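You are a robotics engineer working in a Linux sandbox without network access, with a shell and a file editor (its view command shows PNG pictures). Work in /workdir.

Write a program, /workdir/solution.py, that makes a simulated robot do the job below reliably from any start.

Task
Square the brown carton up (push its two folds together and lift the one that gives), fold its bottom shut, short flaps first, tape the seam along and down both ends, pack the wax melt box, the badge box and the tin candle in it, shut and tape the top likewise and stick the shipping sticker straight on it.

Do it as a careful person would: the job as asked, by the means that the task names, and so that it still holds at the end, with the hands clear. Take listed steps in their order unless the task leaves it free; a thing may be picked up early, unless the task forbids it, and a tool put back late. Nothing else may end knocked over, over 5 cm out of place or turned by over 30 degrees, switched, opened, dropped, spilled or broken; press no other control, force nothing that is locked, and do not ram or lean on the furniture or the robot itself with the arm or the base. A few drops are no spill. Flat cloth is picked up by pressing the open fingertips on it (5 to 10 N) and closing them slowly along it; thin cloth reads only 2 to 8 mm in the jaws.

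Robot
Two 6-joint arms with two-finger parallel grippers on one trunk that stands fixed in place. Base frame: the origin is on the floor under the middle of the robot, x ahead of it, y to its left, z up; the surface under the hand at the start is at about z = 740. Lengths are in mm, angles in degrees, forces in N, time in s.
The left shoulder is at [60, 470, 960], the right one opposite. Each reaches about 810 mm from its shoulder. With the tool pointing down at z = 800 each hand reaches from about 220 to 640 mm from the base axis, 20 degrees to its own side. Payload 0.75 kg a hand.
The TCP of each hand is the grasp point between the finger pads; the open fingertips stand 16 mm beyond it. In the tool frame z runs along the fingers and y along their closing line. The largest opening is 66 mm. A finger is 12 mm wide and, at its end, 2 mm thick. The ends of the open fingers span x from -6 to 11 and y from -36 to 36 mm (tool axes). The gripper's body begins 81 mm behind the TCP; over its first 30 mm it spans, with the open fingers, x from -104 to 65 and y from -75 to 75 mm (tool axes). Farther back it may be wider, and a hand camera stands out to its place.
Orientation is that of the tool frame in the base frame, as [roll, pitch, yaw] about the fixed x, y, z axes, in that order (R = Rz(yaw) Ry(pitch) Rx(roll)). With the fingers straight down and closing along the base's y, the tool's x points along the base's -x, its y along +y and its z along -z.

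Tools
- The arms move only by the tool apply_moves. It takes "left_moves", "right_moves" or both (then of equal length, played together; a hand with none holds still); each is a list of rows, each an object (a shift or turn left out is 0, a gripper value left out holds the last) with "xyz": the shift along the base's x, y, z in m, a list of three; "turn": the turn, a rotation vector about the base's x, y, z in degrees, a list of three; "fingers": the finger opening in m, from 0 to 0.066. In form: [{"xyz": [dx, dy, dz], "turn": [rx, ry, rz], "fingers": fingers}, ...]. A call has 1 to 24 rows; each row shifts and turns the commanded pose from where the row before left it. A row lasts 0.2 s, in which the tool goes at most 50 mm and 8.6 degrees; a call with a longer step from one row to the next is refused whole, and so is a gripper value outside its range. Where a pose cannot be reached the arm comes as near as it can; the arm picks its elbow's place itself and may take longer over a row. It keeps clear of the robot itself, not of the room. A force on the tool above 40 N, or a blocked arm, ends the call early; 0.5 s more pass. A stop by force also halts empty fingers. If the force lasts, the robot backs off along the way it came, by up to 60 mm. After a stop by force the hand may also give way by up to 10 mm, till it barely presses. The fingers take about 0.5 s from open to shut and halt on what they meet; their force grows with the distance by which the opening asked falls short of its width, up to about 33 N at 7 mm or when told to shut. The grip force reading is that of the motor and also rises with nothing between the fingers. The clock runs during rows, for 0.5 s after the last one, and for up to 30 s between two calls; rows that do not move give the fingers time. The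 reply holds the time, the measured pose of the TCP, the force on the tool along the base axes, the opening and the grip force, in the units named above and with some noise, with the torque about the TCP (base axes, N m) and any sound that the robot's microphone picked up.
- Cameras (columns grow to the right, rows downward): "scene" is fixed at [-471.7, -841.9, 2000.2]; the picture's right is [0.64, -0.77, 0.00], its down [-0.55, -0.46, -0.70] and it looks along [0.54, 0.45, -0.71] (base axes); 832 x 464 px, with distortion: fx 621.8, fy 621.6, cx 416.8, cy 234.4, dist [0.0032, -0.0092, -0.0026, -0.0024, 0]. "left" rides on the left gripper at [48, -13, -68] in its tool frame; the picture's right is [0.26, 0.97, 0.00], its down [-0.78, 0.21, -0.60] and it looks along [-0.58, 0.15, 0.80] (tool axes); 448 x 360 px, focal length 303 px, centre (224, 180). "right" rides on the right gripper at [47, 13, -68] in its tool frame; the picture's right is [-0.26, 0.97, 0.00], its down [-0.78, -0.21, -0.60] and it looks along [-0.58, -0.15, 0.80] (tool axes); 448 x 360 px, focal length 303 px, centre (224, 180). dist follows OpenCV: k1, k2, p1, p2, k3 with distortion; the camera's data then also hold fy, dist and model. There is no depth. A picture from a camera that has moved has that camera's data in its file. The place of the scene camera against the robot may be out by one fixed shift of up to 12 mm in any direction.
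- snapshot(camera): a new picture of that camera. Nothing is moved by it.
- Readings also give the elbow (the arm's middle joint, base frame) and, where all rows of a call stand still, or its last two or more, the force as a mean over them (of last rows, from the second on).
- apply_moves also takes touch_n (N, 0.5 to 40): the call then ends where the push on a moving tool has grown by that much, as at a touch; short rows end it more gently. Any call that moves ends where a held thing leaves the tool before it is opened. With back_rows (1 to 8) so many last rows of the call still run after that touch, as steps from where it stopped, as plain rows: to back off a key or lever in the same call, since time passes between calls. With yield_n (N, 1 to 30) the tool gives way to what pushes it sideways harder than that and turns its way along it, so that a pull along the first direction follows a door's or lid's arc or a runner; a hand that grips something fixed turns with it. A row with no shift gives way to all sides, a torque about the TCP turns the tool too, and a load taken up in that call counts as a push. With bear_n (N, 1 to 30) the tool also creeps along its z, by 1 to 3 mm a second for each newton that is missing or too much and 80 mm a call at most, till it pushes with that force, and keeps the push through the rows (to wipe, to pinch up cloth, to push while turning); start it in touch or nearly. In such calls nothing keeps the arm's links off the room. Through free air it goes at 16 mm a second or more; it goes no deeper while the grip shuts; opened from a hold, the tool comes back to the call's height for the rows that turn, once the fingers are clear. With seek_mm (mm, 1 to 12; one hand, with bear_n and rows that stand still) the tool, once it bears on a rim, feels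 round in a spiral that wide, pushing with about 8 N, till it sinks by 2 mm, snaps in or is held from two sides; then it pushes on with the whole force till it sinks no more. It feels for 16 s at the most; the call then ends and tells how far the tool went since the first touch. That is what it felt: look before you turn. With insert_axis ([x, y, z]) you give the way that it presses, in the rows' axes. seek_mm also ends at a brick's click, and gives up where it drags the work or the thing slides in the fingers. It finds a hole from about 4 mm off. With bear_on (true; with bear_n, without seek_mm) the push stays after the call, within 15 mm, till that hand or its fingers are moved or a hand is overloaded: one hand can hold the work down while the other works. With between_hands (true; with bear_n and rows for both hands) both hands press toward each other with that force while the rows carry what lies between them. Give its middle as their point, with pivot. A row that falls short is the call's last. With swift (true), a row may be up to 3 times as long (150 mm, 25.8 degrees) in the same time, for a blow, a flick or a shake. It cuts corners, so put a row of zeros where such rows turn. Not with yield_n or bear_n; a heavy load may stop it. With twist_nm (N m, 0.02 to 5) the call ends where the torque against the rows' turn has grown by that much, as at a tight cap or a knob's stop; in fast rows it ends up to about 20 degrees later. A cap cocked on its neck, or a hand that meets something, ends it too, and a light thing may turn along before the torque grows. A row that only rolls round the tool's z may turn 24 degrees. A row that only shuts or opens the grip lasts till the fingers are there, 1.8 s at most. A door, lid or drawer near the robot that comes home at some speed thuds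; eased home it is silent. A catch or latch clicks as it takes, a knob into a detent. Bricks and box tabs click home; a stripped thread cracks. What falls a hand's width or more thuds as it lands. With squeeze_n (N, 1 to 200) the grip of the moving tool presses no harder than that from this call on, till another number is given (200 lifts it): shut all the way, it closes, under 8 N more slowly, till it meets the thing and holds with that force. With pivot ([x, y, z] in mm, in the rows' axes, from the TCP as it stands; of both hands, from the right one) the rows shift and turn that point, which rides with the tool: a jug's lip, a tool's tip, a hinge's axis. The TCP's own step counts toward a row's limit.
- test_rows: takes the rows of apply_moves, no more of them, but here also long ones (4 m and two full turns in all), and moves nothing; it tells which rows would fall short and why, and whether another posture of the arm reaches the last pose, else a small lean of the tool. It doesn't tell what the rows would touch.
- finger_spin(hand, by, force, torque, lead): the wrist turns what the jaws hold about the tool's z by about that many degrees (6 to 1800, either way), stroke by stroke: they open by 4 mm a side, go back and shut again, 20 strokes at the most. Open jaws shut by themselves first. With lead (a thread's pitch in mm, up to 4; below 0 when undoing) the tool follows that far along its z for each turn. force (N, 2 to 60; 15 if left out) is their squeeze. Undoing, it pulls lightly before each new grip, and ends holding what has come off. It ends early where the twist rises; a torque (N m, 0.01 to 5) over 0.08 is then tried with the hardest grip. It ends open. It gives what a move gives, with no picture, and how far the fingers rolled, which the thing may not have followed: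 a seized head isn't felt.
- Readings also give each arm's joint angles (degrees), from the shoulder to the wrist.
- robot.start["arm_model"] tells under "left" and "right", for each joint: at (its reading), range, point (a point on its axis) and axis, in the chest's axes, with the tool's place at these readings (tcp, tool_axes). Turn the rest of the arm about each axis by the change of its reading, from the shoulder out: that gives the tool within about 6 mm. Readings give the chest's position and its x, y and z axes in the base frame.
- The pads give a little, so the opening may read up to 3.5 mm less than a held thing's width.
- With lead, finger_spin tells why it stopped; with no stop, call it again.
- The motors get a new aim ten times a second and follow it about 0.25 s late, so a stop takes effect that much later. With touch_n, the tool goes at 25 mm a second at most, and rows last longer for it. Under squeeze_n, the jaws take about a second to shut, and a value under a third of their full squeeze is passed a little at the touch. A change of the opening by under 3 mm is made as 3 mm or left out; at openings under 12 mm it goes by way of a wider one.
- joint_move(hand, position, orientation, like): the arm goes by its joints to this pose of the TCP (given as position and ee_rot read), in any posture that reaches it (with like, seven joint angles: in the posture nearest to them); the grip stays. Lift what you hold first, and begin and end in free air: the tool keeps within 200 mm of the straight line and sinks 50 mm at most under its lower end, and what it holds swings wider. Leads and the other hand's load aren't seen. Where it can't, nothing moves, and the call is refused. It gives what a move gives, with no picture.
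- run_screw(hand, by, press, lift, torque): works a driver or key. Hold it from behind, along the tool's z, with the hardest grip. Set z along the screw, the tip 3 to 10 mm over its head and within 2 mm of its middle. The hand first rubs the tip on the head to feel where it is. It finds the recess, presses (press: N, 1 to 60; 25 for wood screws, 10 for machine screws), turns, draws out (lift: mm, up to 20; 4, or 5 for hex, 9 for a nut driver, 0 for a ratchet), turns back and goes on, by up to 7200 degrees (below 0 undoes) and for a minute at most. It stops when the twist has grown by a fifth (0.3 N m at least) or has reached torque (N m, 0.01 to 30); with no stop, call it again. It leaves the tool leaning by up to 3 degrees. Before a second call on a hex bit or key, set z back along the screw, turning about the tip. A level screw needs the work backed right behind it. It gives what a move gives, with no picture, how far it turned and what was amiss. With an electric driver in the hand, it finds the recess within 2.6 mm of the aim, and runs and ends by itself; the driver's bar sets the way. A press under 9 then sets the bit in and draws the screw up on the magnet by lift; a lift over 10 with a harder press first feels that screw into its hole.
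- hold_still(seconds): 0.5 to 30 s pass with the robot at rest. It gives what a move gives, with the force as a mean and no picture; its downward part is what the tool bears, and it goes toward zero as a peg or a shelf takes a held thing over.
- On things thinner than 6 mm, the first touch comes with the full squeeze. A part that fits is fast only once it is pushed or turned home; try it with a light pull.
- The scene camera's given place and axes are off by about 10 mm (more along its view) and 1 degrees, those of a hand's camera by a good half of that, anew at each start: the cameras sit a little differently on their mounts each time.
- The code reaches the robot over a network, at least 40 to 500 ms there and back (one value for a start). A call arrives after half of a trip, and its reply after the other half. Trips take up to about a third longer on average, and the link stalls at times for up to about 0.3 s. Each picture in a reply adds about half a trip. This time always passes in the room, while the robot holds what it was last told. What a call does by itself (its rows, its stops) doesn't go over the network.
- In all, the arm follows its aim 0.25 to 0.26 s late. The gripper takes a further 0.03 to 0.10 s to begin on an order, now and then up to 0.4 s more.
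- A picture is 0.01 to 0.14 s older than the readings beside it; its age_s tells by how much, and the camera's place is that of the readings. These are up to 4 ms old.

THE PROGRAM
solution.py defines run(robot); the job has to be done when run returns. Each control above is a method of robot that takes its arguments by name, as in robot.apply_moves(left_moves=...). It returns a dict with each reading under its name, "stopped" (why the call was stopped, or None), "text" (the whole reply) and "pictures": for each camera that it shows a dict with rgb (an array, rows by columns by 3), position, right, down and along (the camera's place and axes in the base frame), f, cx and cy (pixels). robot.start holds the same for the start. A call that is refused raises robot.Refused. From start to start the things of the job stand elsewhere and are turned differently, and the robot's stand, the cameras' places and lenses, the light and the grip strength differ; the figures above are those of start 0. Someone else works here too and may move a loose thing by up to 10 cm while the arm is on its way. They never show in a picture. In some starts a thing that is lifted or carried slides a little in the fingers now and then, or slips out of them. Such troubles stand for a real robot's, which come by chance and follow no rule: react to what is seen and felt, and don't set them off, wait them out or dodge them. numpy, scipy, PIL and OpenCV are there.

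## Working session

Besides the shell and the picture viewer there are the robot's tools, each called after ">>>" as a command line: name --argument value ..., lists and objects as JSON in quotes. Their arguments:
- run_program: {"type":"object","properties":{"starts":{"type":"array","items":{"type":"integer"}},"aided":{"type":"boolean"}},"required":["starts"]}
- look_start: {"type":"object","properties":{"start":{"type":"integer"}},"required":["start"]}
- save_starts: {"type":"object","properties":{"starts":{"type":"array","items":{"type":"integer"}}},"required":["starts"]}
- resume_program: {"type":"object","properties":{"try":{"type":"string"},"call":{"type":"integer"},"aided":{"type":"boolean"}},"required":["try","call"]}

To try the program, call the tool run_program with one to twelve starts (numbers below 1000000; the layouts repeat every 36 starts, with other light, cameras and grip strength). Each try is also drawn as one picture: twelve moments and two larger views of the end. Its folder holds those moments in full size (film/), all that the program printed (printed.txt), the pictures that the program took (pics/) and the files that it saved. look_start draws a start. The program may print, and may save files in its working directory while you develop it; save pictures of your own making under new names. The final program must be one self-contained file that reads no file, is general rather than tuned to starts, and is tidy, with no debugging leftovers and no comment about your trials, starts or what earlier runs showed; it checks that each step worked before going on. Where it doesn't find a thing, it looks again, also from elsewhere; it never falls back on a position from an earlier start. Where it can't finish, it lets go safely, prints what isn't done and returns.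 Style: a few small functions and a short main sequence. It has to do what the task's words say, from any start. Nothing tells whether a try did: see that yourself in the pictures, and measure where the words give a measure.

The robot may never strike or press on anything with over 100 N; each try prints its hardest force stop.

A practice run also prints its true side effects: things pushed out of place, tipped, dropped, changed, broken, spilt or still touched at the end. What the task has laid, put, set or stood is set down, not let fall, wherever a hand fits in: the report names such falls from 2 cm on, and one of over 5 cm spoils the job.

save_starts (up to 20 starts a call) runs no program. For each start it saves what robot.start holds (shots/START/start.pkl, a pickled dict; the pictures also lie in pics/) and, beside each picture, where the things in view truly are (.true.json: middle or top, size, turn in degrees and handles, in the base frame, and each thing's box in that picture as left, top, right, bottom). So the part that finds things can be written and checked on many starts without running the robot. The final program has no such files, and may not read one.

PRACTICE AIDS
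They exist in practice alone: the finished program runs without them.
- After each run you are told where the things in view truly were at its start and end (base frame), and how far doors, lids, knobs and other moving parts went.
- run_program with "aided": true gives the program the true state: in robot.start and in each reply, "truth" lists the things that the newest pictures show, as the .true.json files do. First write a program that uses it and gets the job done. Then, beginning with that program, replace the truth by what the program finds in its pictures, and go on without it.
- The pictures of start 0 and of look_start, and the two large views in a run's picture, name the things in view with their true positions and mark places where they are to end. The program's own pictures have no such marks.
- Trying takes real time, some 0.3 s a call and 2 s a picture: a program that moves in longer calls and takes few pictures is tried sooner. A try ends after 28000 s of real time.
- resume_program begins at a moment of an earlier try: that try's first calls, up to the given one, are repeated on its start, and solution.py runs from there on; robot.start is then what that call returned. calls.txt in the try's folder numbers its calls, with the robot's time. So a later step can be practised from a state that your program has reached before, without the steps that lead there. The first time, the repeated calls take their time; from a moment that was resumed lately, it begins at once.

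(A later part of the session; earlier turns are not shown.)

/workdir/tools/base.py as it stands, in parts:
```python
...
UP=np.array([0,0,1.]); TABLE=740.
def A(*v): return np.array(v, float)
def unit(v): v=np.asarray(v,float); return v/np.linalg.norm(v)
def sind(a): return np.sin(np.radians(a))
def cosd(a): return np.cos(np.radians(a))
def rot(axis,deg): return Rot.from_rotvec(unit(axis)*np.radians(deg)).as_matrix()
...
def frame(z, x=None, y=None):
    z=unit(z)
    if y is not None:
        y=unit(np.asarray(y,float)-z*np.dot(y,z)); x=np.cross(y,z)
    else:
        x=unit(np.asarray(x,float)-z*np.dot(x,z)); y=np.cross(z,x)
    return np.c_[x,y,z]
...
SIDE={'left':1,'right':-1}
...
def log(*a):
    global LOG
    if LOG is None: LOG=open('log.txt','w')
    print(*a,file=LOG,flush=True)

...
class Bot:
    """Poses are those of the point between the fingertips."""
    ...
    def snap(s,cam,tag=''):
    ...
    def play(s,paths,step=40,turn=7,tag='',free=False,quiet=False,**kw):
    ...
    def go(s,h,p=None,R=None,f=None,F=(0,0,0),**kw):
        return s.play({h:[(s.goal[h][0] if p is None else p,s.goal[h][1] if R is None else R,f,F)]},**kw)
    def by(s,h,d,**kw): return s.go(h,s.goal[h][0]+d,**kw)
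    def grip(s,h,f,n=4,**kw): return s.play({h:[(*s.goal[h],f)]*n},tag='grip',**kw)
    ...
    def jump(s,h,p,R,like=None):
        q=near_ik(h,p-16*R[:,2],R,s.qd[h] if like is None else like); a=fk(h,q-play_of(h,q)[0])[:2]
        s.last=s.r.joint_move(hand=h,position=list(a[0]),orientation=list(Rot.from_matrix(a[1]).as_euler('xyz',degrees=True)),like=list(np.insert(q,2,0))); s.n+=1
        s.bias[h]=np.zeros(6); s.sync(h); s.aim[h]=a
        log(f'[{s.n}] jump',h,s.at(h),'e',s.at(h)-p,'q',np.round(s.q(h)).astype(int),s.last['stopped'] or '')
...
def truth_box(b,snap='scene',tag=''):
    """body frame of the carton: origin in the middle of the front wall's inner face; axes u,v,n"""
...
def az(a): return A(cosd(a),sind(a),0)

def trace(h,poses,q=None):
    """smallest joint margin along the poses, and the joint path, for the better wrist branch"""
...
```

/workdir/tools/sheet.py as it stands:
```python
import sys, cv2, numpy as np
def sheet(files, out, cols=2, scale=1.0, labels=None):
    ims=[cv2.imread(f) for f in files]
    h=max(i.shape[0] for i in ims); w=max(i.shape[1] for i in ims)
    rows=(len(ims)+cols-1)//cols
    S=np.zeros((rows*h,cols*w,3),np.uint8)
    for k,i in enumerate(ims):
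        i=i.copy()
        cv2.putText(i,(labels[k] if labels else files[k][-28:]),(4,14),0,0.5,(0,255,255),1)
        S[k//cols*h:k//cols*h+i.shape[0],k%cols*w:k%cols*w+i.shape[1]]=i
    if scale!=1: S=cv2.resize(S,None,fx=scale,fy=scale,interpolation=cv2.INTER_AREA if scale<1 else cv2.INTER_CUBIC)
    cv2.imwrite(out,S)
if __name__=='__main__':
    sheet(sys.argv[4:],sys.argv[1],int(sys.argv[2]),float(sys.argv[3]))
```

```bash
cd /workdir && tools/lg 033 | grep -E "snap|box o" | tail -22 | cut -c1-220; cat > /tmp/k1.py <<'E'
exec(open('/workdir/tools/base.py').read())
def plan(c0,a0,th,be,ga,sx,c1,a1,inset=35):
    u=az(a0); v=np.cross(UP,u)
    # pinch point in carton axes from centre
    g=A(75*cosd(th)+105-inset,-126+24,75*sind(th))
    z=A(-sind(be),cosd(be),0); G=frame(z,x=sx*np.cross([0,0,1],z))
    out=[]
    for t in np.linspace(0,1,10):
        a=a0+(a1-a0)*t; u=az(a); ph=90*t
        M=rot(u,-ph)@np.c_[u,np.cross(UP,u),UP]
        c=c0+(c1-c0)*t; c[2]=740+126*sind(ph)+75*sind(th)*cosd(ph)+5
        R=M@G
        if t==0: R=rot(u,-ga)@R
        elif ph<ga: R=rot(u,ph-ga)@R
        out.append((c+M@g,R))
    return out
for c0 in (A(439,-104,0),A(420,-30,0),A(420,-200,0)):
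  for a0 in (-98,-75):
    for be in (30,45):
      for ga in (0,25):
        for sx in (1,-1):
            P=plan(c0,a0,68,be,ga,sx,A(340,c0[1],0),-60)
            m,Q=trace('right',P); w=P[0][0]-216*P[0][1][:,2]
            if m>0: print(c0[:2],a0,be,ga,sx,'m',round(m),'wrist',w,'q0',np.round(Q[0]),'q1',np.round(Q[-1]))
E
python3 /tmp/k1.py
```

```text
 [35] snap scene bbf=0 btf=0 bw=144 fbf=0 ftf=0 lbf=0 ltf=-0 lw=36 rbf=-0 rtf=-0 
 box o [444.7 -71.3 744.8] c [436.8 -131.8 788.5] u az -97.5 uz -0.01 vz -0.00 th 36.2
 [39] snap scene bbf=0 btf=0 bw=116 lbf=0 ltf=-0 lw=64 
 box o [442. -72.8 745.1] c [437.5 -106. 812.2] u az -97.9 uz -0.02 vz -0.00 th 64.5
 [42] snap scene bbf=0 btf=0 bw=102 lbf=0 ltf=-0 rtf=-0 
 box o [442.7 -73.1 744.8] c [440.6 -89.1 818.1] u az -98.1 uz -0.01 vz -0.00 th 78.3
 [46] snap scene bbf=0 btf=0 bw=94 rbf=-0 rtf=-0 rw=86 
 box o [442.7 -72. 743.5] c [442.1 -76.9 818.4] u az -97.7 uz -0.00 vz -0.00 th 86.4
 [48] snap scene bbf=0 btf=0 bw=85 rbf=-0 rtf=-0 rw=95 
 box o [442.7 -72.2 743.7] c [443.6 -66.2 818.4] u az -97.8 uz -0.00 vz -0.00 th 94.8
 [50] snap scene bbf=0 btf=0 bw=77 rbf=-0 rtf=-0 rw=103 
 box o [443.1 -71.9 743.9] c [445.4 -55.5 817. ] u az -97.9 uz -0.00 vz 0.00 th 102.9
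 [54] snap scene bbf=0 btf=0 bw=50 fbf=0 ftf=0 rbf=-0 rtf=-0 rw=130 
 box o [442. -81.1 743.5] c [449.2 -33.8 801.3] u az -98.5 uz -0.00 vz -0.00 th 129.7
 [57] snap scene bbf=0 btf=0 bw=73 rbf=-0 rtf=-0 rw=107 
 box o [442.1 -81.8 743.6] c [445.5 -60.3 815.3] u az -98.7 uz 0.00 vz -0.00 th 106.7
 [59] snap scene bbf=0 btf=0 bw=81 rbf=-0 rtf=-0 rw=99 
 box o [442.4 -81.9 743.3] c [444.2 -69.5 817.3] u az -98.8 uz 0.00 vz 0.00 th 99.4
 [61] snap scene bbf=0 btf=0 bw=106 fbf=0 ftf=0 lbf=0 ltf=-0 rbf=-0 rtf=-0 rw=74 
 box o [442. -81.3 743.6] c [439. -101.5 815.8] u az -98.6 uz 0.00 vz -0.00 th 74.2
 [62] snap scene bbf=0 btf=0 bw=108 fbf=0 ftf=0 lbf=0 ltf=-0 rbf=-0 rtf=-0 rw=72 
 box o [442.1 -81.2 743.6] c [438.6 -103.9 815.1] u az -98.5 uz -0.00 vz 0.00 th 72.3
[ 439. -104.] -98 30 0 -1 m 15 wrist [ 124.1 -267.9  884.1] q0 [ 72.  32. 148.  50. -90. -91.] q1 [  27.   29.   67. -150.  -86.   84.]
[ 439. -104.] -98 30 25 -1 m 19 wrist [ 141.4 -270.3  963.1] q0 [ 68.  10. 150.  51. -55. -94.] q1 [  27.   29.   67. -150.  -86.   84.]
[ 439. -104.] -98 45 0 -1 m 9 wrist [ 151.8 -316.9  884.1] q0 [ 59.  32. 154.  22. -96. -88.] q1 [  22.   31.   70. -136.  -88.   76.]
[ 439. -104.] -98 45 25 -1 m 17 wrist [ 166.  -318.9  948.6] q0 [ 55.  12. 156.  17. -61. -75.] q1 [  22.   31.   70. -136.  -88.   76.]
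[ 439. -104.] -75 30 0 1 m 9 wrist [ 213.1 -377.9  884.1] q0 [ 31.  32. 154. 166.  96. -91.] q1 [27. 29. 67. 30. 86. 84.]
[ 439. -104.] -75 30 0 -1 m 9 wrist [ 213.1 -377.9  884.1] q0 [ 31.  32. 154. -14. -96. -91.] q1 [  27.   29.   67. -150.  -86.   84.]
[ 439. -104.] -75 30 25 1 m 16 wrist [ 230.1 -373.4  963.1] q0 [ 30.   8. 154. 159.  51. -70.] q1 [27. 29. 67. 30. 86. 84.]
[ 439. -104.] -75 30 25 -1 m 19 wrist [ 230.1 -373.4  963.1] q0 [ 30.   8. 154. -21. -51. -70.] q1 [  27.   29.   67. -150.  -86.   84.]
[ 439. -104.] -75 45 0 1 m 29 wrist [ 257.9 -412.2  884.1] q0 [ 16.  32. 149. 136.  90. -90.] q1 [22. 31. 70. 44. 88. 76.]
[ 439. -104.] -75 45 0 -1 m 15 wrist [ 257.9 -412.2  884.1] q0 [ 16.  32. 149. -44. -90. -90.] q1 [  22.   31.   70. -136.  -88.   76.]
[ 439. -104.] -75 45 25 1 m 29 wrist [ 271.7 -408.5  948.6] q0 [ 16.  14. 149. 128.  62. -58.] q1 [22. 31. 70. 44. 88. 76.]
[ 439. -104.] -75 45 25 -1 m 17 wrist [ 271.7 -408.5  948.6] q0 [ 16.  14. 149. -52. -62. -58.] q1 [  22.   31.   70. -136.  -88.   76.]
[420. -30.] -98 30 0 -1 m 32 wrist [ 105.1 -193.9  884.1] q0 [  81.   33.  134. -121.   84.   79.] q1 [ 34.  38.  51.  30.  88. -87.]
[420. -30.] -98 30 25 -1 m 32 wrist [ 122.4 -196.3  963.1] q0 [  77.   17.  136. -114.   54.   77.] q1 [ 34.  38.  51.  30.  88. -87.]
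[420. -30.] -98 45 0 -1 m 19 wrist [ 132.8 -242.9  884.1] q0 [ 72.  32. 143.  35. -86. -93.] q1 [  29.   39.   58. -135.  -86.   85.]
[420. -30.] -98 45 25 -1 m 19 wrist [ 147.  -244.9  948.6] q0 [ 69.  16. 144.  34. -56. -83.] q1 [  29.   39.   58. -135.  -86.   85.]
[420. -30.] -75 30 0 -1 m 16 wrist [ 194.1 -303.9  884.1] q0 [ 51.  32. 147.   6. -89. -90.] q1 [  34.   38.   51. -150.  -88.   93.]
[420. -30.] -75 30 25 -1 m 17 wrist [ 211.1 -299.4  963.1] q0 [ 48.  11. 147.   1. -47. -77.] q1 [  34.   38.   51. -150.  -88.   93.]
[420. -30.] -75 45 0 1 m 19 wrist [ 238.9 -338.2  884.1] q0 [ 36.  32. 146. 156.  88. -89.] q1 [29. 39. 58. 45. 86. 85.]
[420. -30.] -75 45 0 -1 m 17 wrist [ 238.9 -338.2  884.1] q0 [ 36.  32. 146. -24. -88. -89.] q1 [  29.   39.   58. -135.  -86.   85.]
[420. -30.] -75 45 25 1 m 27 wrist [ 252.7 -334.5  948.6] q0 [ 35.  16. 146. 148.  56. -61.] q1 [29. 39. 58. 45. 86. 85.]
[420. -30.] -75 45 25 -1 m 19 wrist [ 252.7 -334.5  948.6] q0 [ 35.  16. 146. -32. -56. -61.] q1 [  29.   39.   58. -135.  -86.   85.]
[ 420. -200.] -98 30 25 -1 m 9 wrist [ 122.4 -366.3  963.1] q0 [ 59.   1. 168.  37. -60. -84.] q1 [  16.   22.   79. -151.  -87.   72.]
[ 420. -200.] -98 45 25 1 m 2 wrist [ 147.  -414.9  948.6] q0 [ 32.   8. 172. 173.  72. -72.] q1 [11. 26. 79. 42. 92. 66.]
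[ 420. -200.] -98 45 25 -1 m 6 wrist [ 147.  -414.9  948.6] q0 [ 32.   8. 172.  -7. -72. -72.] q1 [  11.   26.   79. -138.  -92.   66.]
[ 420. -200.] -75 30 0 1 m 15 wrist [ 194.1 -473.9  884.1] q0 [  -2.   35.  162.  132.  102. -102.] q1 [16. 22. 79. 29. 87. 72.]
[ 420. -200.] -75 30 0 -1 m 3 wrist [ 194.1 -473.9  884.1] q0 [  -2.   35.  162.  -48. -102. -102.] q1 [  16.   22.   79. -151.  -87.   72.]
[ 420. -200.] -75 30 25 1 m 16 wrist [ 211.1 -469.4  963.1] q0 [  0.   4. 162. 128.  60. -65.] q1 [16. 22. 79. 29. 87. 72.]
[ 420. -200.] -75 30 25 -1 m 16 wrist [ 211.1 -469.4  963.1] q0 [  0.   4. 162. -52. -60. -65.] q1 [  16.   22.   79. -151.  -87.   72.]
[ 420. -200.] -75 45 0 1 m 24 wrist [ 238.9 -508.2  884.1] q0 [-12.  32. 153. 108.  92. -95.] q1 [11. 26. 79. 42. 92. 66.]
[ 420. -200.] -75 45 0 -1 m 13 wrist [ 238.9 -508.2  884.1] q0 [-12.  32. 153. -72. -92. -95.] q1 [  11.   26.   79. -138.  -92.   66.]
[ 420. -200.] -75 45 25 1 m 24 wrist [ 252.7 -504.5  948.6] q0 [-10.  13. 154. 102.  69. -58.] q1 [11. 26. 79. 42. 92. 66.]
[ 420. -200.] -75 45 25 -1 m 13 wrist [ 252.7 -504.5  948.6] q0 [-10.  13. 154. -78. -69. -58.] q1 [  11.   26.   79. -138.  -92.   66.]
```

```bash
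cd /workdir && cat > tools/e24.py <<'E'
def run(robot):
    b=Bot(robot)
    b.by('right',A(0,-40,60),f=60,free=True)
    B=truth_box(b); u=B['R'][:,0]; c0=B['c'].copy(); a0=np.degrees(np.arctan2(u[1],u[0])); th=B['th']
    be,ga=45,25; c1=A(350,-110,0); a1=-62
    g=A(75*cosd(th)+105-40,-126+26,75*sind(th)+1.7)
    z=A(-sind(be),cosd(be),0); G=frame(z,x=-np.cross([0,0,1],z))
    def pose(t,up=0):
        u=az(a0+(a1-a0)*t); ph=90*t
        M=rot(u,-ph)@np.c_[u,np.cross(UP,u),UP]
        c=c0+(c1-c0)*t; c[2]=740+126*sind(ph)+(75*sind(th)+3.5)*cosd(ph)+up
        R=M@G
        if ph<ga: R=rot(u,ph-ga)@R
        return c+M@g,R
    P=[pose(t,25*min(1,t*3)) for t in np.linspace(0,1,10)]
    m,Q=trace('right',P); log(m,Q[0])
    p,R=P[0]
    b.jump('right',p-50*R[:,2]+40*UP,R,like=Q[0]); b.go('right',p-45*R[:,2],R,60,free=True); b.snap('right')
    b.go('right',p,R,60,step=15); b.snap('right'); truth_box(b)
    b.grip('right',0); truth_box(b)
    for i in range(1,10,2):
        b.play({'right':P[i:i+2]},step=20,turn=6,tag='carry'); truth_box(b)
    b.go('right',*pose(1,0),step=8,tag='down'); truth_box(b)
    b.grip('right',40); truth_box(b)
    b.by('right',-60*b.goal['right'][1][:,2]); b.by('right',A(0,-120,40),f=66); truth_box(b)
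E
cat tools/base.py tools/e24.py > solution.py
```

```text
(no output)
```

>>> resume_program --try "033_start33" --call 112 --aided true

```text
start 33: the program ran to its end; ended at 151 s after 27 calls; force stops 0; side effects: order carton back bottom is still touched; order carton right bottom is still touched; picture: runs/036_start33/film.png
truly, at the start (base frame, mm): brown carton middle [469.0, -5.0, 742.0], turned -90.0 degrees; wax melt box middle [469.0, 180.0, 756.0], turned 0.0 degrees; brown carton inside top [424.0, -5.0, 818.0], turned -90.0 degrees; badge box middle [612.0, 133.0, 754.0], turned 179.0 degrees; tin candle middle [457.0, 272.0, 758.0], turned 40.0 degrees; shipping sticker middle [554.0, 290.0, 815.0], turned -90.0 degrees; brown carton front bottom flap middle [380.0, -5.0, 742.0], turned to 0.0 degrees (shut 90.0, open 0.0); brown carton back bottom flap middle [380.0, -155.0, 751.0], turned to 0.0 degrees (shut 90.0, open 0.0); brown carton left bottom flap middle [384.0, 25.0, 748.0], turned to 0.0 degrees (shut 90.0, open 0.0); label feeder middle [580.0, 290.0, 777.0], turned -90.0 degrees; brown carton right bottom flap middle [384.0, -185.0, 744.0], turned to -0.0 degrees (shut 90.0, open 0.0); brown carton left wall middle [469.0, 25.0, 748.0], turned to 2.0 degrees (shut 90.0, open 0.0); brown carton back wall middle [469.0, -155.0, 751.0], turned to 178.0 degrees (shut 90.0, open 0.0); brown carton right wall middle [469.0, -185.0, 744.0], turned to 2.0 degrees (shut 90.0, open 0.0); brown carton left top flap middle [554.0, 25.0, 748.0], turned to 0.0 degrees (shut 90.0, open 0.0); brown carton front top flap middle [558.0, -5.0, 742.0], turned to 0.0 degrees (shut 90.0, open 0.0)
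truly, at the end (base frame, mm): brown carton middle [368.0, -211.0, 879.0], turned -100.0 degrees; wax melt box middle [469.0, 180.0, 756.0], turned 0.0 degrees; brown carton inside top [431.0, -209.0, 942.0], turned -100.0 degrees; badge box middle [612.0, 133.0, 754.0], turned 179.0 degrees; tin candle middle [457.0, 272.0, 758.0], turned 40.0 degrees; shipping sticker middle [554.0, 290.0, 815.0], turned -90.0 degrees; brown carton back bottom flap middle [486.0, -248.0, 1012.0], turned to -6.6 degrees (shut 90.0, open 0.0); brown carton right bottom flap middle [396.0, -325.0, 1004.0], turned to -3.1 degrees (shut 90.0, open 0.0); brown carton back wall middle [503.0, -268.0, 927.0], turned to 106.2 degrees (shut 90.0, open 0.0); brown carton right wall middle [418.0, -343.0, 924.0], turned to 73.8 degrees (shut 90.0, open 0.0); brown carton front bottom flap middle [347.0, -191.0, 963.0], turned to 0.4 degrees (shut 90.0, open 0.0); brown carton left bottom flap middle [433.0, -117.0, 963.0], turned to -0.0 degrees (shut 90.0, open 0.0); brown carton back top flap middle [524.0, -288.0, 843.0], turned to 0.1 degrees (shut 90.0, open 0.0); brown carton right top flap middle [438.0, -361.0, 843.0], turned to 0.8 degrees (shut 90.0, open 0.0); label feeder middle [580.0, 290.0, 777.0], turned -90.0 degrees; brown carton left wall middle [454.0, -136.0, 883.0], turned to 73.8 degrees (shut 90.0, open 0.0)
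truly, parts that move: brown carton front bottom flap turns from 90 (shut) to 0 (open) degrees: 0 at the start, 0 to 0.4 on the way, 0.4 at the end; brown carton back bottom flap turns from 90 (shut) to 0 (open) degrees: 0 at the start, -14.4 to 0 on the way, -6.6 at the end; brown carton left bottom flap turns from 90 (shut) to 0 (open) degrees: 0 at the start, 0 to 0 on the way, -0 at the end; brown carton right bottom flap turns from 90 (shut) to 0 (open) degrees: -0 at the start, -3.1 to 0.8 on the way, -3.1 at the end; brown carton left wall turns from 90 (shut) to 0 (open) degrees: 2 at the start, 2 to 74.7 on the way, 73.8 at the end; brown carton back wall turns from 90 (shut) to 0 (open) degrees: 178 at the start, 105.3 to 178 on the way, 106.2 at the end; brown carton right wall turns from 90 (shut) to 0 (open) degrees: 2 at the start, 2 to 74.1 on the way, 73.8 at the end; brown carton left top flap turns from 90 (shut) to 0 (open) degrees: 0 at the start, -1 to 0 on the way, -1 at the end
```

```bash
cd /workdir && tools/lg | cut -c1-200; python3 tools/show.py - 4 400 all
```

```text
[1] r [426.4 -229. 979.2] e [0.7 -0.8 1.2] F [0 1 -2] op 59.6 q [22 6 99 27 63 20]
 [2] snap scene bbf=0 btf=0 bw=108 fbf=0 ftf=0 lbf=0 ltf=-0 lw=72 rbf=-0 rtf=-0 rw=72 
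 box o [442.2 -81.2 743.7] c [438.7 -103.8 815.1] u az -98.5 uz -0.00 vz 0.00 th 72.3
16.175120690566843 [56.7 11.3 153.6 19.6 -58.3 -77. ]
[3] jump right [292.2 -204.5 943. ] e [2.3 1.6 -0.1] q [62 -11 161 31 -45 -87] 
[4] r [294. -202. 902.1] e [0.4 1.2 0.6] F [-1 0 1] op 59.6 q [61 3 161 24 -59 -78]
 [5] snap right bbf=0 btf=0 bw=108 fbf=0 ftf=0 lbf=0 ltf=-0 lw=72 rbf=-0 rtf=-0 rw=72 
[6] r [327.3 -175.7 886.1] e [0.5 0.2 -2. ] F [-2 -1 1] op 59.6 q [57 12 153 20 -59 -77]
 [7] snap right bbf=0 btf=0 bw=109 fbf=0 ftf=0 lbf=0 ltf=-0 lw=71 rbf=0 rtf=-0 rw=71 
 [8] snap scene bbf=0 btf=0 bw=109 fbf=0 ftf=0 lbf=0 ltf=-0 lw=71 rbf=0 rtf=-0 rw=71 
 box o [444.9 -80.8 743.6] c [441.7 -104.4 814.7] u az -97.7 uz 0.00 vz -0.00 th 71.4
[9] grip r [329.8 -175.5 886.8] e [3. 0.4 -1.3] F [-1 -2 1] op 2.8 q [56 12 153 20 -58 -78]
 [10] snap scene bbf=-14 btf=0 bw=137 fbf=0 lbf=0 ltf=-0 lw=43 rbf=0 rtf=1 rw=43 
 box o [445.7 -23.7 758. ] c [442.9 -79.4 808.1] u az -100.0 uz -0.02 vz -0.13 th 43.4
[11] carry r [348.3 -194.2 971.2] e [-1.2 -1.7 -2. ] F [1 1 -3] op 2.3 q [40 -11 151 -13 -33 -64]
 [12] snap scene bbf=-13 btf=0 bw=108 fbf=0 lbf=0 ltf=-0 lw=72 rbf=1 rtf=1 rw=72 ([417.0, -84.0, 799.0], -92.0, 13)
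 box o [417.5 -84. 800.6] c [432.9 -110.5 869. ] u az -91.8 uz -0.03 vz -0.23 th 71.5
[13] carry r [380.4 -196.9 1020.2] e [-1.4 0.7 -3.6] F [-3 -1 -1] op 2.3 q [25 -14 133 -95 -31 19]
 [14] snap scene bbf=-13 btf=0 bw=108 fbf=0 lbf=0 ltf=-0 lw=72 rbf=1 rtf=1 rw=72 ([386.0, -79.0, 844.0], -84.0, 28)
 box o [387.2 -79.2 845.7] c [423.3 -102.2 907.3] u az -84.0 uz -0.05 vz -0.47 th 71.6
[15] carry r [414.4 -188.1 1030.2] e [-2. 0.7 -4.5] F [-3 -1 -2] op 2.3 q [19 0 109 -124 -55 53]
 [16] snap scene bbf=-13 btf=0 bw=108 fbf=0 lbf=0 ltf=-0 lw=72 rbf=1 rtf=1 rw=72 ([343.0, -85.0, 862.0], -76.0, 47)
 box o [344.5 -84.3 863.1] c [401.6 -96.5 910.2] u az -75.6 uz -0.05 vz -0.73 th 71.6
[17] carry r [444.1 -168.6 1009.5] e [-1.4 -1.2 -3.8] F [-3 -1 -2] op 2.3 q [20 19 83 -133 -78 71]
 [18] snap scene bbf=-13 btf=0 bw=108 fbf=0 ftf=1 lbf=0 ltf=-0 lw=72 rbf=1 ([307.0, -98.0, 867.0], -68.0, 67)
 box o [308.4 -96.9 868. ] c [378.5 -95.5 894.7] u az -68.0 uz -0.05 vz -0.92 th 71.6
[19] carry r [454.6 -154.2 989.8] e [-1.2 -1. -1.2] F [-3 -1 0] op 2.3 q [21 30 68 -135 -88 79]
 [20] snap scene bbf=-13 btf=0 bw=108 fbf=0 ftf=2 lbf=0 ltf=-0 lw=72 rbf=1 ([291.0, -103.0, 868.0], -65.0, 77)
 box o [292.5 -102. 868.1] c [365.6 -94.3 883.1] u az -64.5 uz -0.05 vz -0.97 th 71.5
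[21] down r [459.7 -154.5 978. ] e [3.9 -1.3 12. ] F [4 -2 14] op 2.8 q [21 31 70 -134 -86 79]
 [22] snap scene bbf=-13 btf=0 bw=105 fbf=0 ftf=13 lbf=0 ltf=-1 lw=75 rbf=0 
 box o [294.1 -99.3 867.1] c [368.2 -93.3 876.9] u az -69.5 uz -0.06 vz -0.99 th 74.7
[23] grip r [455.9 -152.2 966.1] e [0.1 0.9 0.1] F [1 -1 1] op 39.8 q [21 32 71 -135 -86 77]
 [24] snap scene bbf=-8 btf=0 bw=106 fbf=0 lbf=-0 ltf=-1 lw=74 rbf=-3 rtf=1 rw=74 ([306.0, -49.0, 866.0], -92.0, 90)
 box o [307.4 -48.8 866.3] c [378.9 -71.5 866.9] u az -91.7 uz -0.00 vz -1.00 th 74.1
[25] r [475.2 -192.9 1005.7] e [-0.5 -2.3 -2.7] F [-4 -1 -2] op 39.8 q [16 32 63 -136 -95 78]
[26] r [476.7 -290.8 1042.2] e [1. 19.8 -6.2] F [5 0 1] op 65.8 q [5 27 64 -138 -105 72]
 right hand out of reach, approached as far as the arm can: row 4 (row 4: joint 5 at its end (1 is at the shoulder); short by 21.0 mm and 0.0 degrees)
 [27] snap scene bbf=-7 btf=0 bw=106 fbf=0 lbf=-0 lw=74 rbf=-3 rtf=1 rw=74 ([368.0, -211.0, 879.0], -100.0, 74)
 box o [370.3 -211.4 879.8] c [435.8 -239.5 903.1] u az -99.6 uz 0.19 vz -0.94 th 73.8
```

View /workdir/view/a.png

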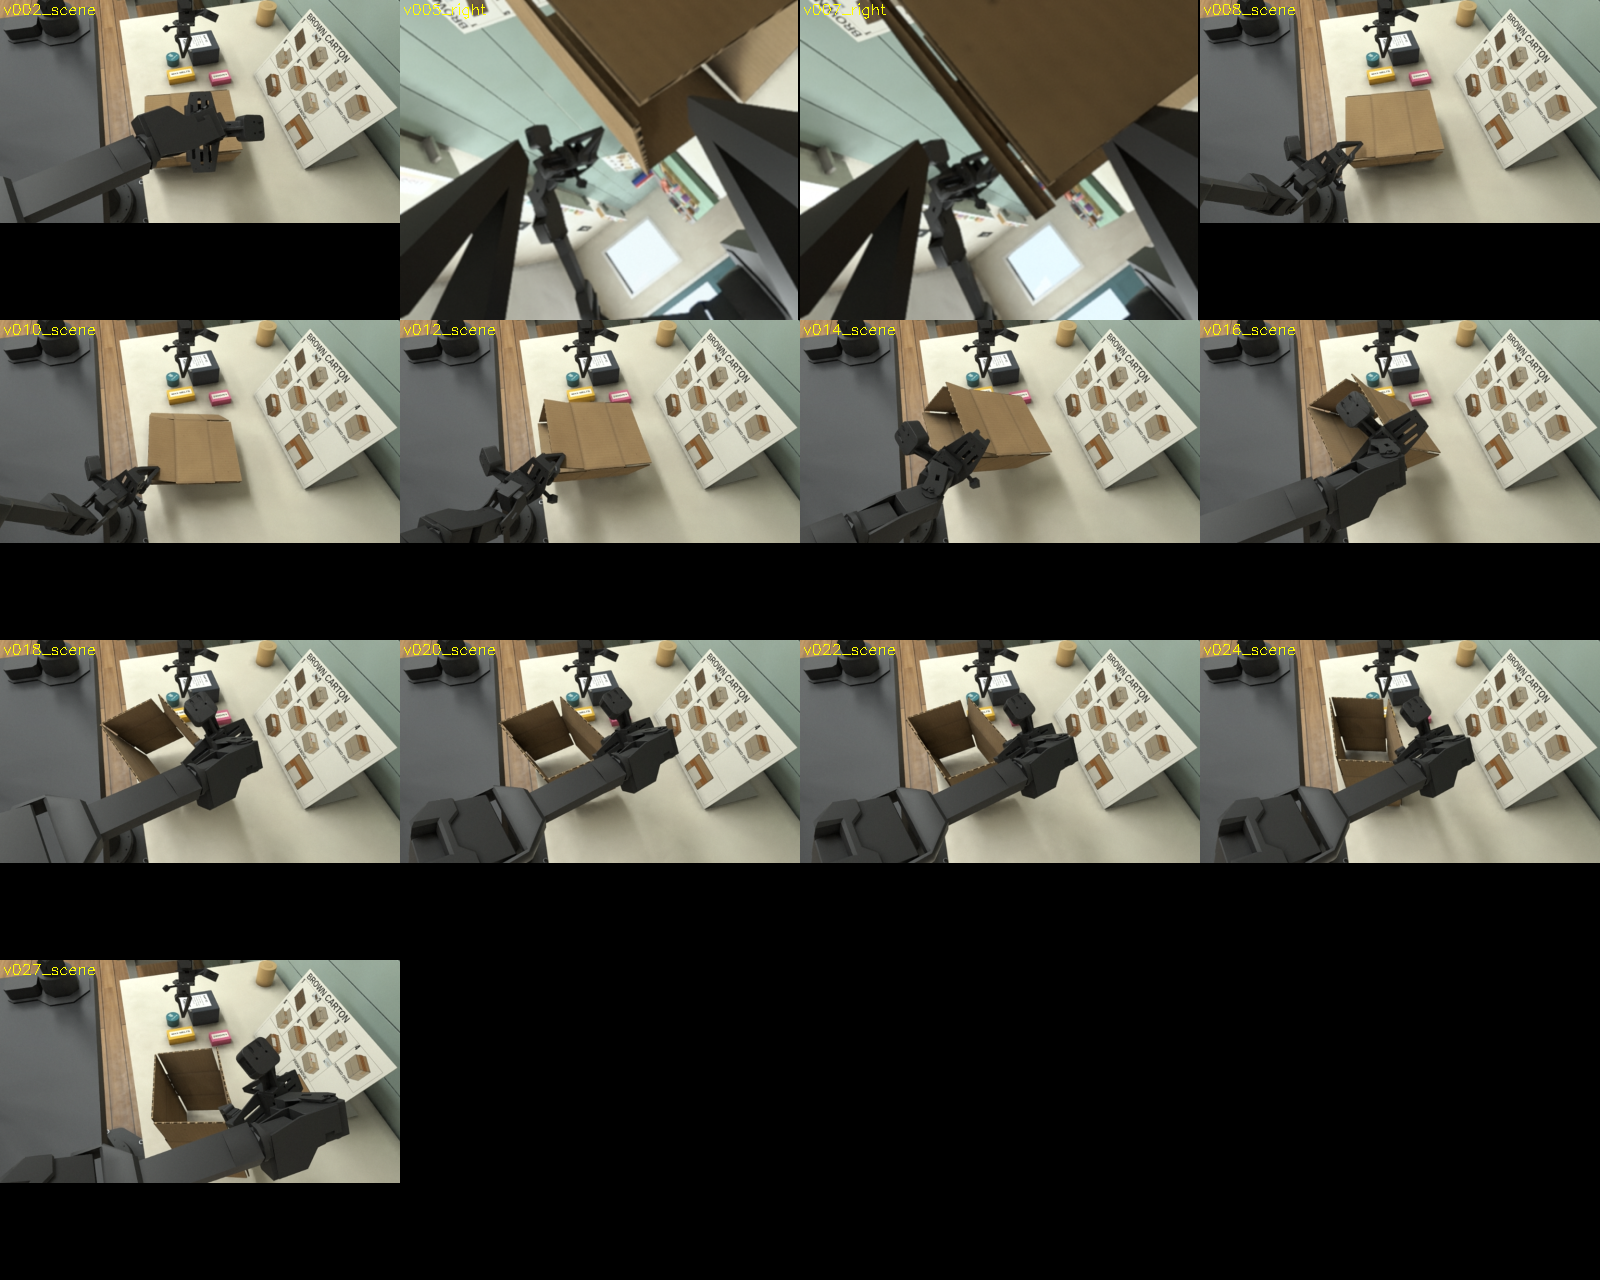

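```bash
cd /workdir
cat > tools/e25.py <<'E'
def run(robot):
    b=Bot(robot)
    b.by('right',A(0,-40,60),f=60,free=True)
    B=truth_box(b); u=B['R'][:,0]; c0=B['c'].copy(); a0=np.degrees(np.arctan2(u[1],u[0])); th=B['th']
    be,ga,sag=42,20,13; c1=A(340,-110,0); a1=-62
    g=A(75*cosd(th)+105-58,-126+24,75*sind(th)+1.7)
    z=A(-sind(be),cosd(be),0); G=frame(z,x=-np.cross([0,0,1],z))
    def pose(t,up=0):
        u=az(a0+(a1-a0)*t); ph=90*t
        M=rot(u,-ph)@np.c_[u,np.cross(UP,u),UP]
        c=c0+(c1-c0)*t; c[2]=740+126*sind(ph)+(75*sind(th)+3.5)*cosd(ph)+up
        R=rot(u,-max(sag,ga-ph))@M@G
        return c+M@(g+A(0,0,50*sind(sag)*min(1,t*5))),R
    P=[pose(t,20*min(1,t*3)) for t in np.linspace(0,1,10)]
    m,Q=trace('right',P); log(m,Q[0])
    p,R=P[0]
    b.jump('right',p-50*R[:,2]+40*UP,R,like=Q[0]); b.go('right',p-45*R[:,2],R,60,free=True)
    b.go('right',p,R,40,step=15); truth_box(b)
    b.grip('right',0); truth_box(b)
    b.play({'right':P[1:]},step=20,turn=6,tag='carry'); truth_box(b)
    b.go('right',*pose(1,0),step=8,tag='down'); truth_box(b)
    b.grip('right',28); truth_box(b)
    b.by('right',50*UP,step=20); B=truth_box(b)
    u=unit(B['R'][:,0]*A(1,1,0)); w=np.cross(UP,u); c=B['c']*A(1,1,0)+913*UP; L=35
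    RS={h:frame(s*u*sind(L)-UP*cosd(L),x=s*u) for h,s in SIDE.items()}
    def at(h,ph,r=55,off=5): s=SIDE[h]; return c-s*u*105+r*(s*u*sind(ph)+UP*cosd(ph))+off*(-s*u*cosd(ph)+UP*sind(ph))
    for h in ('left','right'):
        p=at(h,0,off=35)+70*UP; m,Q=trace(h,[(p,RS[h])]+[(at(h,a),RS[h]) for a in (0,45,90,130)]); log(h,m,Q[0]); b.jump(h,p,RS[h],like=Q[0])
    b.play({h:[(at(h,0,off=30),RS[h],0)] for h in SIDE},free=True); truth_box(b)
    b.play({h:[(at(h,0),RS[h],0)] for h in SIDE},step=8); truth_box(b)
    for a in (20,40,60,80,90):
        b.play({h:[(at(h,a-10),RS[h]),(at(h,a),RS[h])] for h in SIDE},step=8,tag=f'ph{a}'); truth_box(b)
    b.snap('left'); b.snap('right')
E
cat tools/base.py tools/e25.py > solution.py
```

```text
(no output)
```

>>> resume_program --try "033_start33" --call 112 --aided true

```text
start 33: the program ran to its end; ended at 165 s after 34 calls; force stops 0; side effects: order carton is still touched; order carton left is still touched; order carton back bottom is still touched; order carton front bottom is still touched; order carton left bottom is still touched; order carton right bottom is still touched; picture: runs/037_start33/film.png
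truly, at the start (base frame, mm): brown carton middle [469.0, -5.0, 742.0], turned -90.0 degrees; wax melt box middle [469.0, 180.0, 756.0], turned 0.0 degrees; brown carton inside top [424.0, -5.0, 818.0], turned -90.0 degrees; badge box middle [612.0, 133.0, 754.0], turned 179.0 degrees; tin candle middle [457.0, 272.0, 758.0], turned 40.0 degrees; shipping sticker middle [554.0, 290.0, 815.0], turned -90.0 degrees; brown carton front bottom flap middle [380.0, -5.0, 742.0], turned to 0.0 degrees (shut 90.0, open 0.0); brown carton back bottom flap middle [380.0, -155.0, 751.0], turned to 0.0 degrees (shut 90.0, open 0.0); brown carton left bottom flap middle [384.0, 25.0, 748.0], turned to 0.0 degrees (shut 90.0, open 0.0); label feeder middle [580.0, 290.0, 777.0], turned -90.0 degrees; brown carton right bottom flap middle [384.0, -185.0, 744.0], turned to -0.0 degrees (shut 90.0, open 0.0); brown carton left wall middle [469.0, 25.0, 748.0], turned to 2.0 degrees (shut 90.0, open 0.0); brown carton back wall middle [469.0, -155.0, 751.0], turned to 178.0 degrees (shut 90.0, open 0.0); brown carton right wall middle [469.0, -185.0, 744.0], turned to 2.0 degrees (shut 90.0, open 0.0); brown carton left top flap middle [554.0, 25.0, 748.0], turned to 0.0 degrees (shut 90.0, open 0.0); brown carton front top flap middle [558.0, -5.0, 742.0], turned to 0.0 degrees (shut 90.0, open 0.0)
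truly, at the end (base frame, mm): brown carton middle [277.0, -126.0, 866.0], turned -10.0 degrees; wax melt box middle [469.0, 180.0, 756.0], turned 0.0 degrees; brown carton inside top [290.0, -50.0, 911.0], turned -10.0 degrees; badge box middle [612.0, 133.0, 754.0], turned 179.0 degrees; tin candle middle [457.0, 272.0, 758.0], turned 40.0 degrees; shipping sticker middle [554.0, 290.0, 815.0], turned -90.0 degrees; brown carton left bottom flap middle [246.0, -86.0, 951.0], turned to 4.9 degrees (shut 90.0, open 0.0); brown carton right bottom flap middle [453.0, -120.0, 951.0], turned to 3.5 degrees (shut 90.0, open 0.0); brown carton front bottom flap middle [277.0, -128.0, 955.0], turned to -3.2 degrees (shut 90.0, open 0.0); brown carton back bottom flap middle [422.0, -77.0, 955.0], turned to -2.1 degrees (shut 90.0, open 0.0); brown carton left wall middle [245.0, -82.0, 866.0], turned to 26.8 degrees (shut 90.0, open 0.0); brown carton right wall middle [454.0, -122.0, 866.0], turned to 26.8 degrees (shut 90.0, open 0.0); brown carton back wall middle [421.0, -78.0, 866.0], turned to 153.2 degrees (shut 90.0, open 0.0); brown carton left top flap middle [245.0, -82.0, 781.0], turned to 0.0 degrees (shut 90.0, open 0.0); brown carton right top flap middle [453.0, -122.0, 782.0], turned to 0.1 degrees (shut 90.0, open 0.0); brown carton front top flap middle [277.0, -128.0, 778.0], turned to -2.9 degrees (shut 90.0, open 0.0)
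truly, parts that move: brown carton front bottom flap turns from 90 (shut) to 0 (open) degrees: 0 at the start, -3.2 to 0.4 on the way, -3.2 at the end; brown carton back bottom flap turns from 90 (shut) to 0 (open) degrees: 0 at the start, -12.8 to 0 on the way, -2.1 at the end; brown carton left bottom flap turns from 90 (shut) to 0 (open) degrees: 0 at the start, 0 to 4.9 on the way, 4.9 at the end; brown carton right bottom flap turns from 90 (shut) to 0 (open) degrees: -0 at the start, -1.2 to 3.6 on the way, 3.5 at the end; brown carton left wall turns from 90 (shut) to 0 (open) degrees: 2 at the start, 2 to 72.3 on the way, 26.8 at the end; brown carton back wall turns from 90 (shut) to 0 (open) degrees: 178 at the start, 107.7 to 178 on the way, 153.2 at the end; brown carton right wall turns from 90 (shut) to 0 (open) degrees: 2 at the start, 2 to 72.3 on the way, 26.8 at the end; brown carton left top flap turns from 90 (shut) to 0 (open) degrees: 0 at the start, 0 to 0 on the way, 0 at the end
```

```bash
cd /workdir && tools/lg | cut -c1-170; python3 tools/show.py - 4 400 14-99
```

```text
[1] r [426.4 -228.1 979.1] e [0.7 0.2 1.1] F [0 0 -1] op 59.6 q [22 6 99 27 63 21]
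 [2] snap scene bbf=0 btf=0 bw=108 fbf=0 ftf=0 lbf=0 ltf=-0 lw=72 rbf=-0 rtf=-0 rw=72 
 box o [442.2 -81.2 743.7] c [438.7 -103.8 815.1] u az -98.5 uz -0.00 vz 0.00 th 72.3
4.543879810859664 [63.2 15.5 149.7 30.7 -62.3 -84.1]
[3] jump right [289.9 -184. 940.4] e [1.9 1.8 -0.4] q [70 -4 157 43 -54 -95] 
[4] r [292.6 -181.6 900. ] e [0.6 1.4 0.4] F [0 0 1] op 59.6 q [69 9 157 37 -64 -85]
[5] r [328.9 -157.7 886.7] e [1.5 0.1 -1.4] F [-1 -2 2] op 39.6 q [63 16 149 31 -62 -84]
 [6] snap scene bbf=0 btf=0 bw=108 fbf=0 ftf=0 lbf=0 ltf=-0 lw=72 rbf=-0 rtf=-0 rw=72 
 box o [442.2 -81.2 743.7] c [438.7 -103.8 815.1] u az -98.5 uz -0.00 vz 0.00 th 72.3
[7] grip r [331.3 -157.2 888.3] e [3.8 0.6 0.2] F [-1 -2 2] op 2.8 q [63 16 149 31 -62 -85]
 [8] snap scene bbf=-13 btf=0 bw=127 ltf=-0 lw=53 rbf=-0 rtf=0 rw=53 
 box o [446.3 -39.5 748.5] c [442. -84.9 808. ] u az -100.7 uz -0.00 vz -0.07 th 52.8
[9] carry r [446.9 -132.5 987.6] e [-0.4 -0.5 -0.4] F [-5 -3 -2] op 2.3 q [25 39 52 -138 -100 95]
 [10] snap scene bbf=-4 btf=0 bw=109 fbf=0 lbf=0 lw=71 rbf=-1 rtf=0 rw=71 ([261.0, -111.0, 921.0], -63.0, 98)
 box o [262.2 -109.6 921.1] c [335.8 -99.8 910.2] u az -63.5 uz -0.03 vz -0.99 th 71.0
[11] down r [447.3 -132.1 967.4] e [0. -0.1 -0.6] F [1 1 0] op 2.3 q [25 40 55 -138 -98 93]
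 [12] snap scene bbf=-4 btf=0 bw=109 fbf=0 lbf=0 lw=71 rbf=-1 rtf=0 rw=71 ([261.0, -110.0, 901.0], -64.0, 98)
 box o [263. -109.3 900.4] c [336.6 -99.6 889.9] u az -63.6 uz -0.03 vz -0.99 th 71.0
[13] grip r [447.4 -132.1 966.9] e [0.1 -0.1 -1.1] F [0 0 1] op 28.3 q [25 40 55 -138 -98 93]
 [14] snap scene bbf=-1 btf=1 bw=110 fbf=0 lbf=-0 lw=70 rbf=-1 rtf=0 rw=70 ([265.0, -117.0, 866.0], -56.0, 90)
 box o [266.5 -115.7 866.1] c [339.2 -97.5 866.2] u az -56.3 uz 0.00 vz -1.00 th 70.4
[15] r [446. -131.3 1017.5] e [-1.2 0.7 -0.5] F [-6 -2 -2] op 28.3 q [25 40 46 -137 -105 100]
 [16] snap scene bbf=-1 btf=1 bw=110 fbf=0 lbf=-0 lw=70 rbf=-1 rtf=0 rw=70 ([265.0, -117.0, 866.0], -56.0, 90)
 box o [266.5 -115.7 866.1] c [339.2 -97.5 866.2] u az -56.3 uz 0.00 vz -1.00 th 70.4
left 11.647011802944604 [69.1 2.9 95. -9.8 48.1 -163. ]
[17] jump left [263.2 18.9 1035.3] e [1.6 -0.1 -2.7] q [69 3 95 -10 48 -163] 
right 29.729404228978026 [19.8 18.5 73.5 34.1 96.3 77.4]
[18] jump right [418.5 -213.2 1033.5] e [1.7 0.8 -4.5] q [20 19 73 33 96 78] 
[19] l [264. 14.5 969. ] e [-0.5 -0.4 1. ] F [0 0 1] op 0.0 q [69 7 103 -12 36 -160]
[19] r [416.5 -210.8 969.1] e [2.5 -0.9 1.1] F [1 0 0] op 0.0 q [20 20 84 34 86 71]
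 [20] snap scene bbf=-1 bw=110 fbf=0 ftf=1 lbf=-0 ltf=0 lw=70 rbf=-1 rtf=0 rw=70 ([265.0, -117.0, 866.0], -56.0, 90)
 box o [266.5 -115.7 866.3] c [339.3 -97.5 866.3] u az -56.4 uz 0.00 vz -1.00 th 70.4
[21] l [277.5 -3.7 965.5] e [-0.8 2.3 -2.5] F [-1 4 0] op 0.0 q [68 11 98 -11 37 -162]
[21] r [400.7 -191.9 967.1] e [0.5 -2.8 -0.9] F [4 1 0] op 0.0 q [23 19 86 35 83 73]
 [22] snap scene bbf=-1 bw=110 fbf=0 ftf=1 lbf=1 ltf=0 lw=70 rbf=1 rtf=0 rw=70 ([266.0, -122.0, 866.0], -52.0, 90)
 box o [267.3 -120.9 866.3] c [338.6 -97.5 866.3] u az -52.2 uz 0.00 vz -1.00 th 70.4
[23] ph20 l [287.7 -19.7 964. ] e [-1.2 2.1 -2.4] F [-1 4 -1] op 0.0 q [68 15 93 -10 39 -163]
[23] ph20 r [391.6 -176.9 966.3] e [2. -3.7 -0. ] F [4 1 1] op 0.0 q [25 19 87 35 81 75]
 [24] snap scene bbf=-1 bw=127 fbf=0 ftf=1 lbf=2 ltf=0 lw=53 rbf=2 rtf=0 rw=53 ([268.0, -132.0, 866.0], -29.0, 90)
 box o [268.7 -130.1 866.4] c [337. -99. 866.3] u az -28.5 uz 0.00 vz -1.00 th 53.0
[25] ph40 l [297.7 -32.9 954.6] e [-0.8 3.5 -3.8] F [-2 4 1] op 0.0 q [67 18 90 -10 39 -164]
[25] ph40 r [382.2 -161.4 960.5] e [2.2 -2.8 2.2] F [3 1 0] op 0.0 q [28 19 88 35 79 75]
 [26] snap scene bbf=-1 bw=140 fbf=0 ftf=1 lbf=2 ltf=0 lw=40 rbf=2 rtf=0 rw=40 ([276.0, -128.0, 866.0], -16.0, 90)
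 box o [276.5 -126.2 866.4] c [345. -95.5 866.3] u az -15.9 uz -0.00 vz -1.00 th 40.0
[27] ph60 l [308. -47.4 945.4] e [1.9 0.3 0.6] F [-1 2 0] op 0.0 q [67 22 87 -9 37 -164]
[27] ph60 r [380.4 -154.2 948.6] e [8. -6.8 3.8] F [5 -1 6] op 0.0 q [29 19 90 36 76 76]
 [28] snap scene bbf=-1 bw=146 fbf=-1 ftf=-1 lbf=3 ltf=0 lw=34 rbf=3 rtf=0 rw=34 ([277.0, -130.0, 866.0], -12.0, 90)
 box o [277.4 -128.1 866.4] c [346.8 -99.5 866.3] u az -11.4 uz -0.00 vz -1.00 th 33.8
[29] ph80 l [312.2 -56.8 937.1] e [1.6 -2.4 9.6] F [-2 5 7] op 0.0 q [67 24 86 -10 35 -163]
[29] ph80 r [381.4 -149.3 932.5] e [13.6 -8.8 5. ] F [4 -4 8] op 0.0 q [29 20 92 37 73 75]
 [30] snap scene bbf=-2 bw=151 fbf=-2 ftf=-2 lbf=4 ltf=0 lw=29 rbf=3 rtf=0 rw=29 ([277.0, -127.0, 866.0], -10.0, 90)
 box o [277.7 -125.2 866.4] c [348.8 -101.3 866.3] u az -10.2 uz -0.00 vz -1.00 th 28.8
[31] ph90 l [313.3 -60.2 932.5] e [1.8 -4.3 14.5] F [-2 2 11] op 0.0 q [67 24 86 -11 33 -162]
[31] ph90 r [381.4 -147.9 925.7] e [14.5 -8.7 7.7] F [6 -2 10] op 0.0 q [29 21 92 37 71 74]
 [32] snap scene bbf=-2 btf=-3 bw=153 fbf=-3 lbf=5 ltf=0 lw=27 rbf=4 rtf=0 rw=27 ([277.0, -126.0, 866.0], -10.0, 90)
 box o [277.3 -123.8 866.2] c [349.1 -101.9 866.3] u az -9.9 uz 0.00 vz -1.00 th 26.8
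 [33] snap left bbf=-2 btf=-3 bw=153 fbf=-3 ftf=-3 lbf=5 lw=27 rbf=4 rtf=0 rw=27 ([277.0, -126.0, 866.0], -10.0, 90)
 [34] snap right bbf=-2 bw=153 fbf=-3 ftf=-3 lbf=5 ltf=0 lw=27 rbf=4 rtf=0 rw=27 ([277.0, -126.0, 866.0], -10.0, 90)
```

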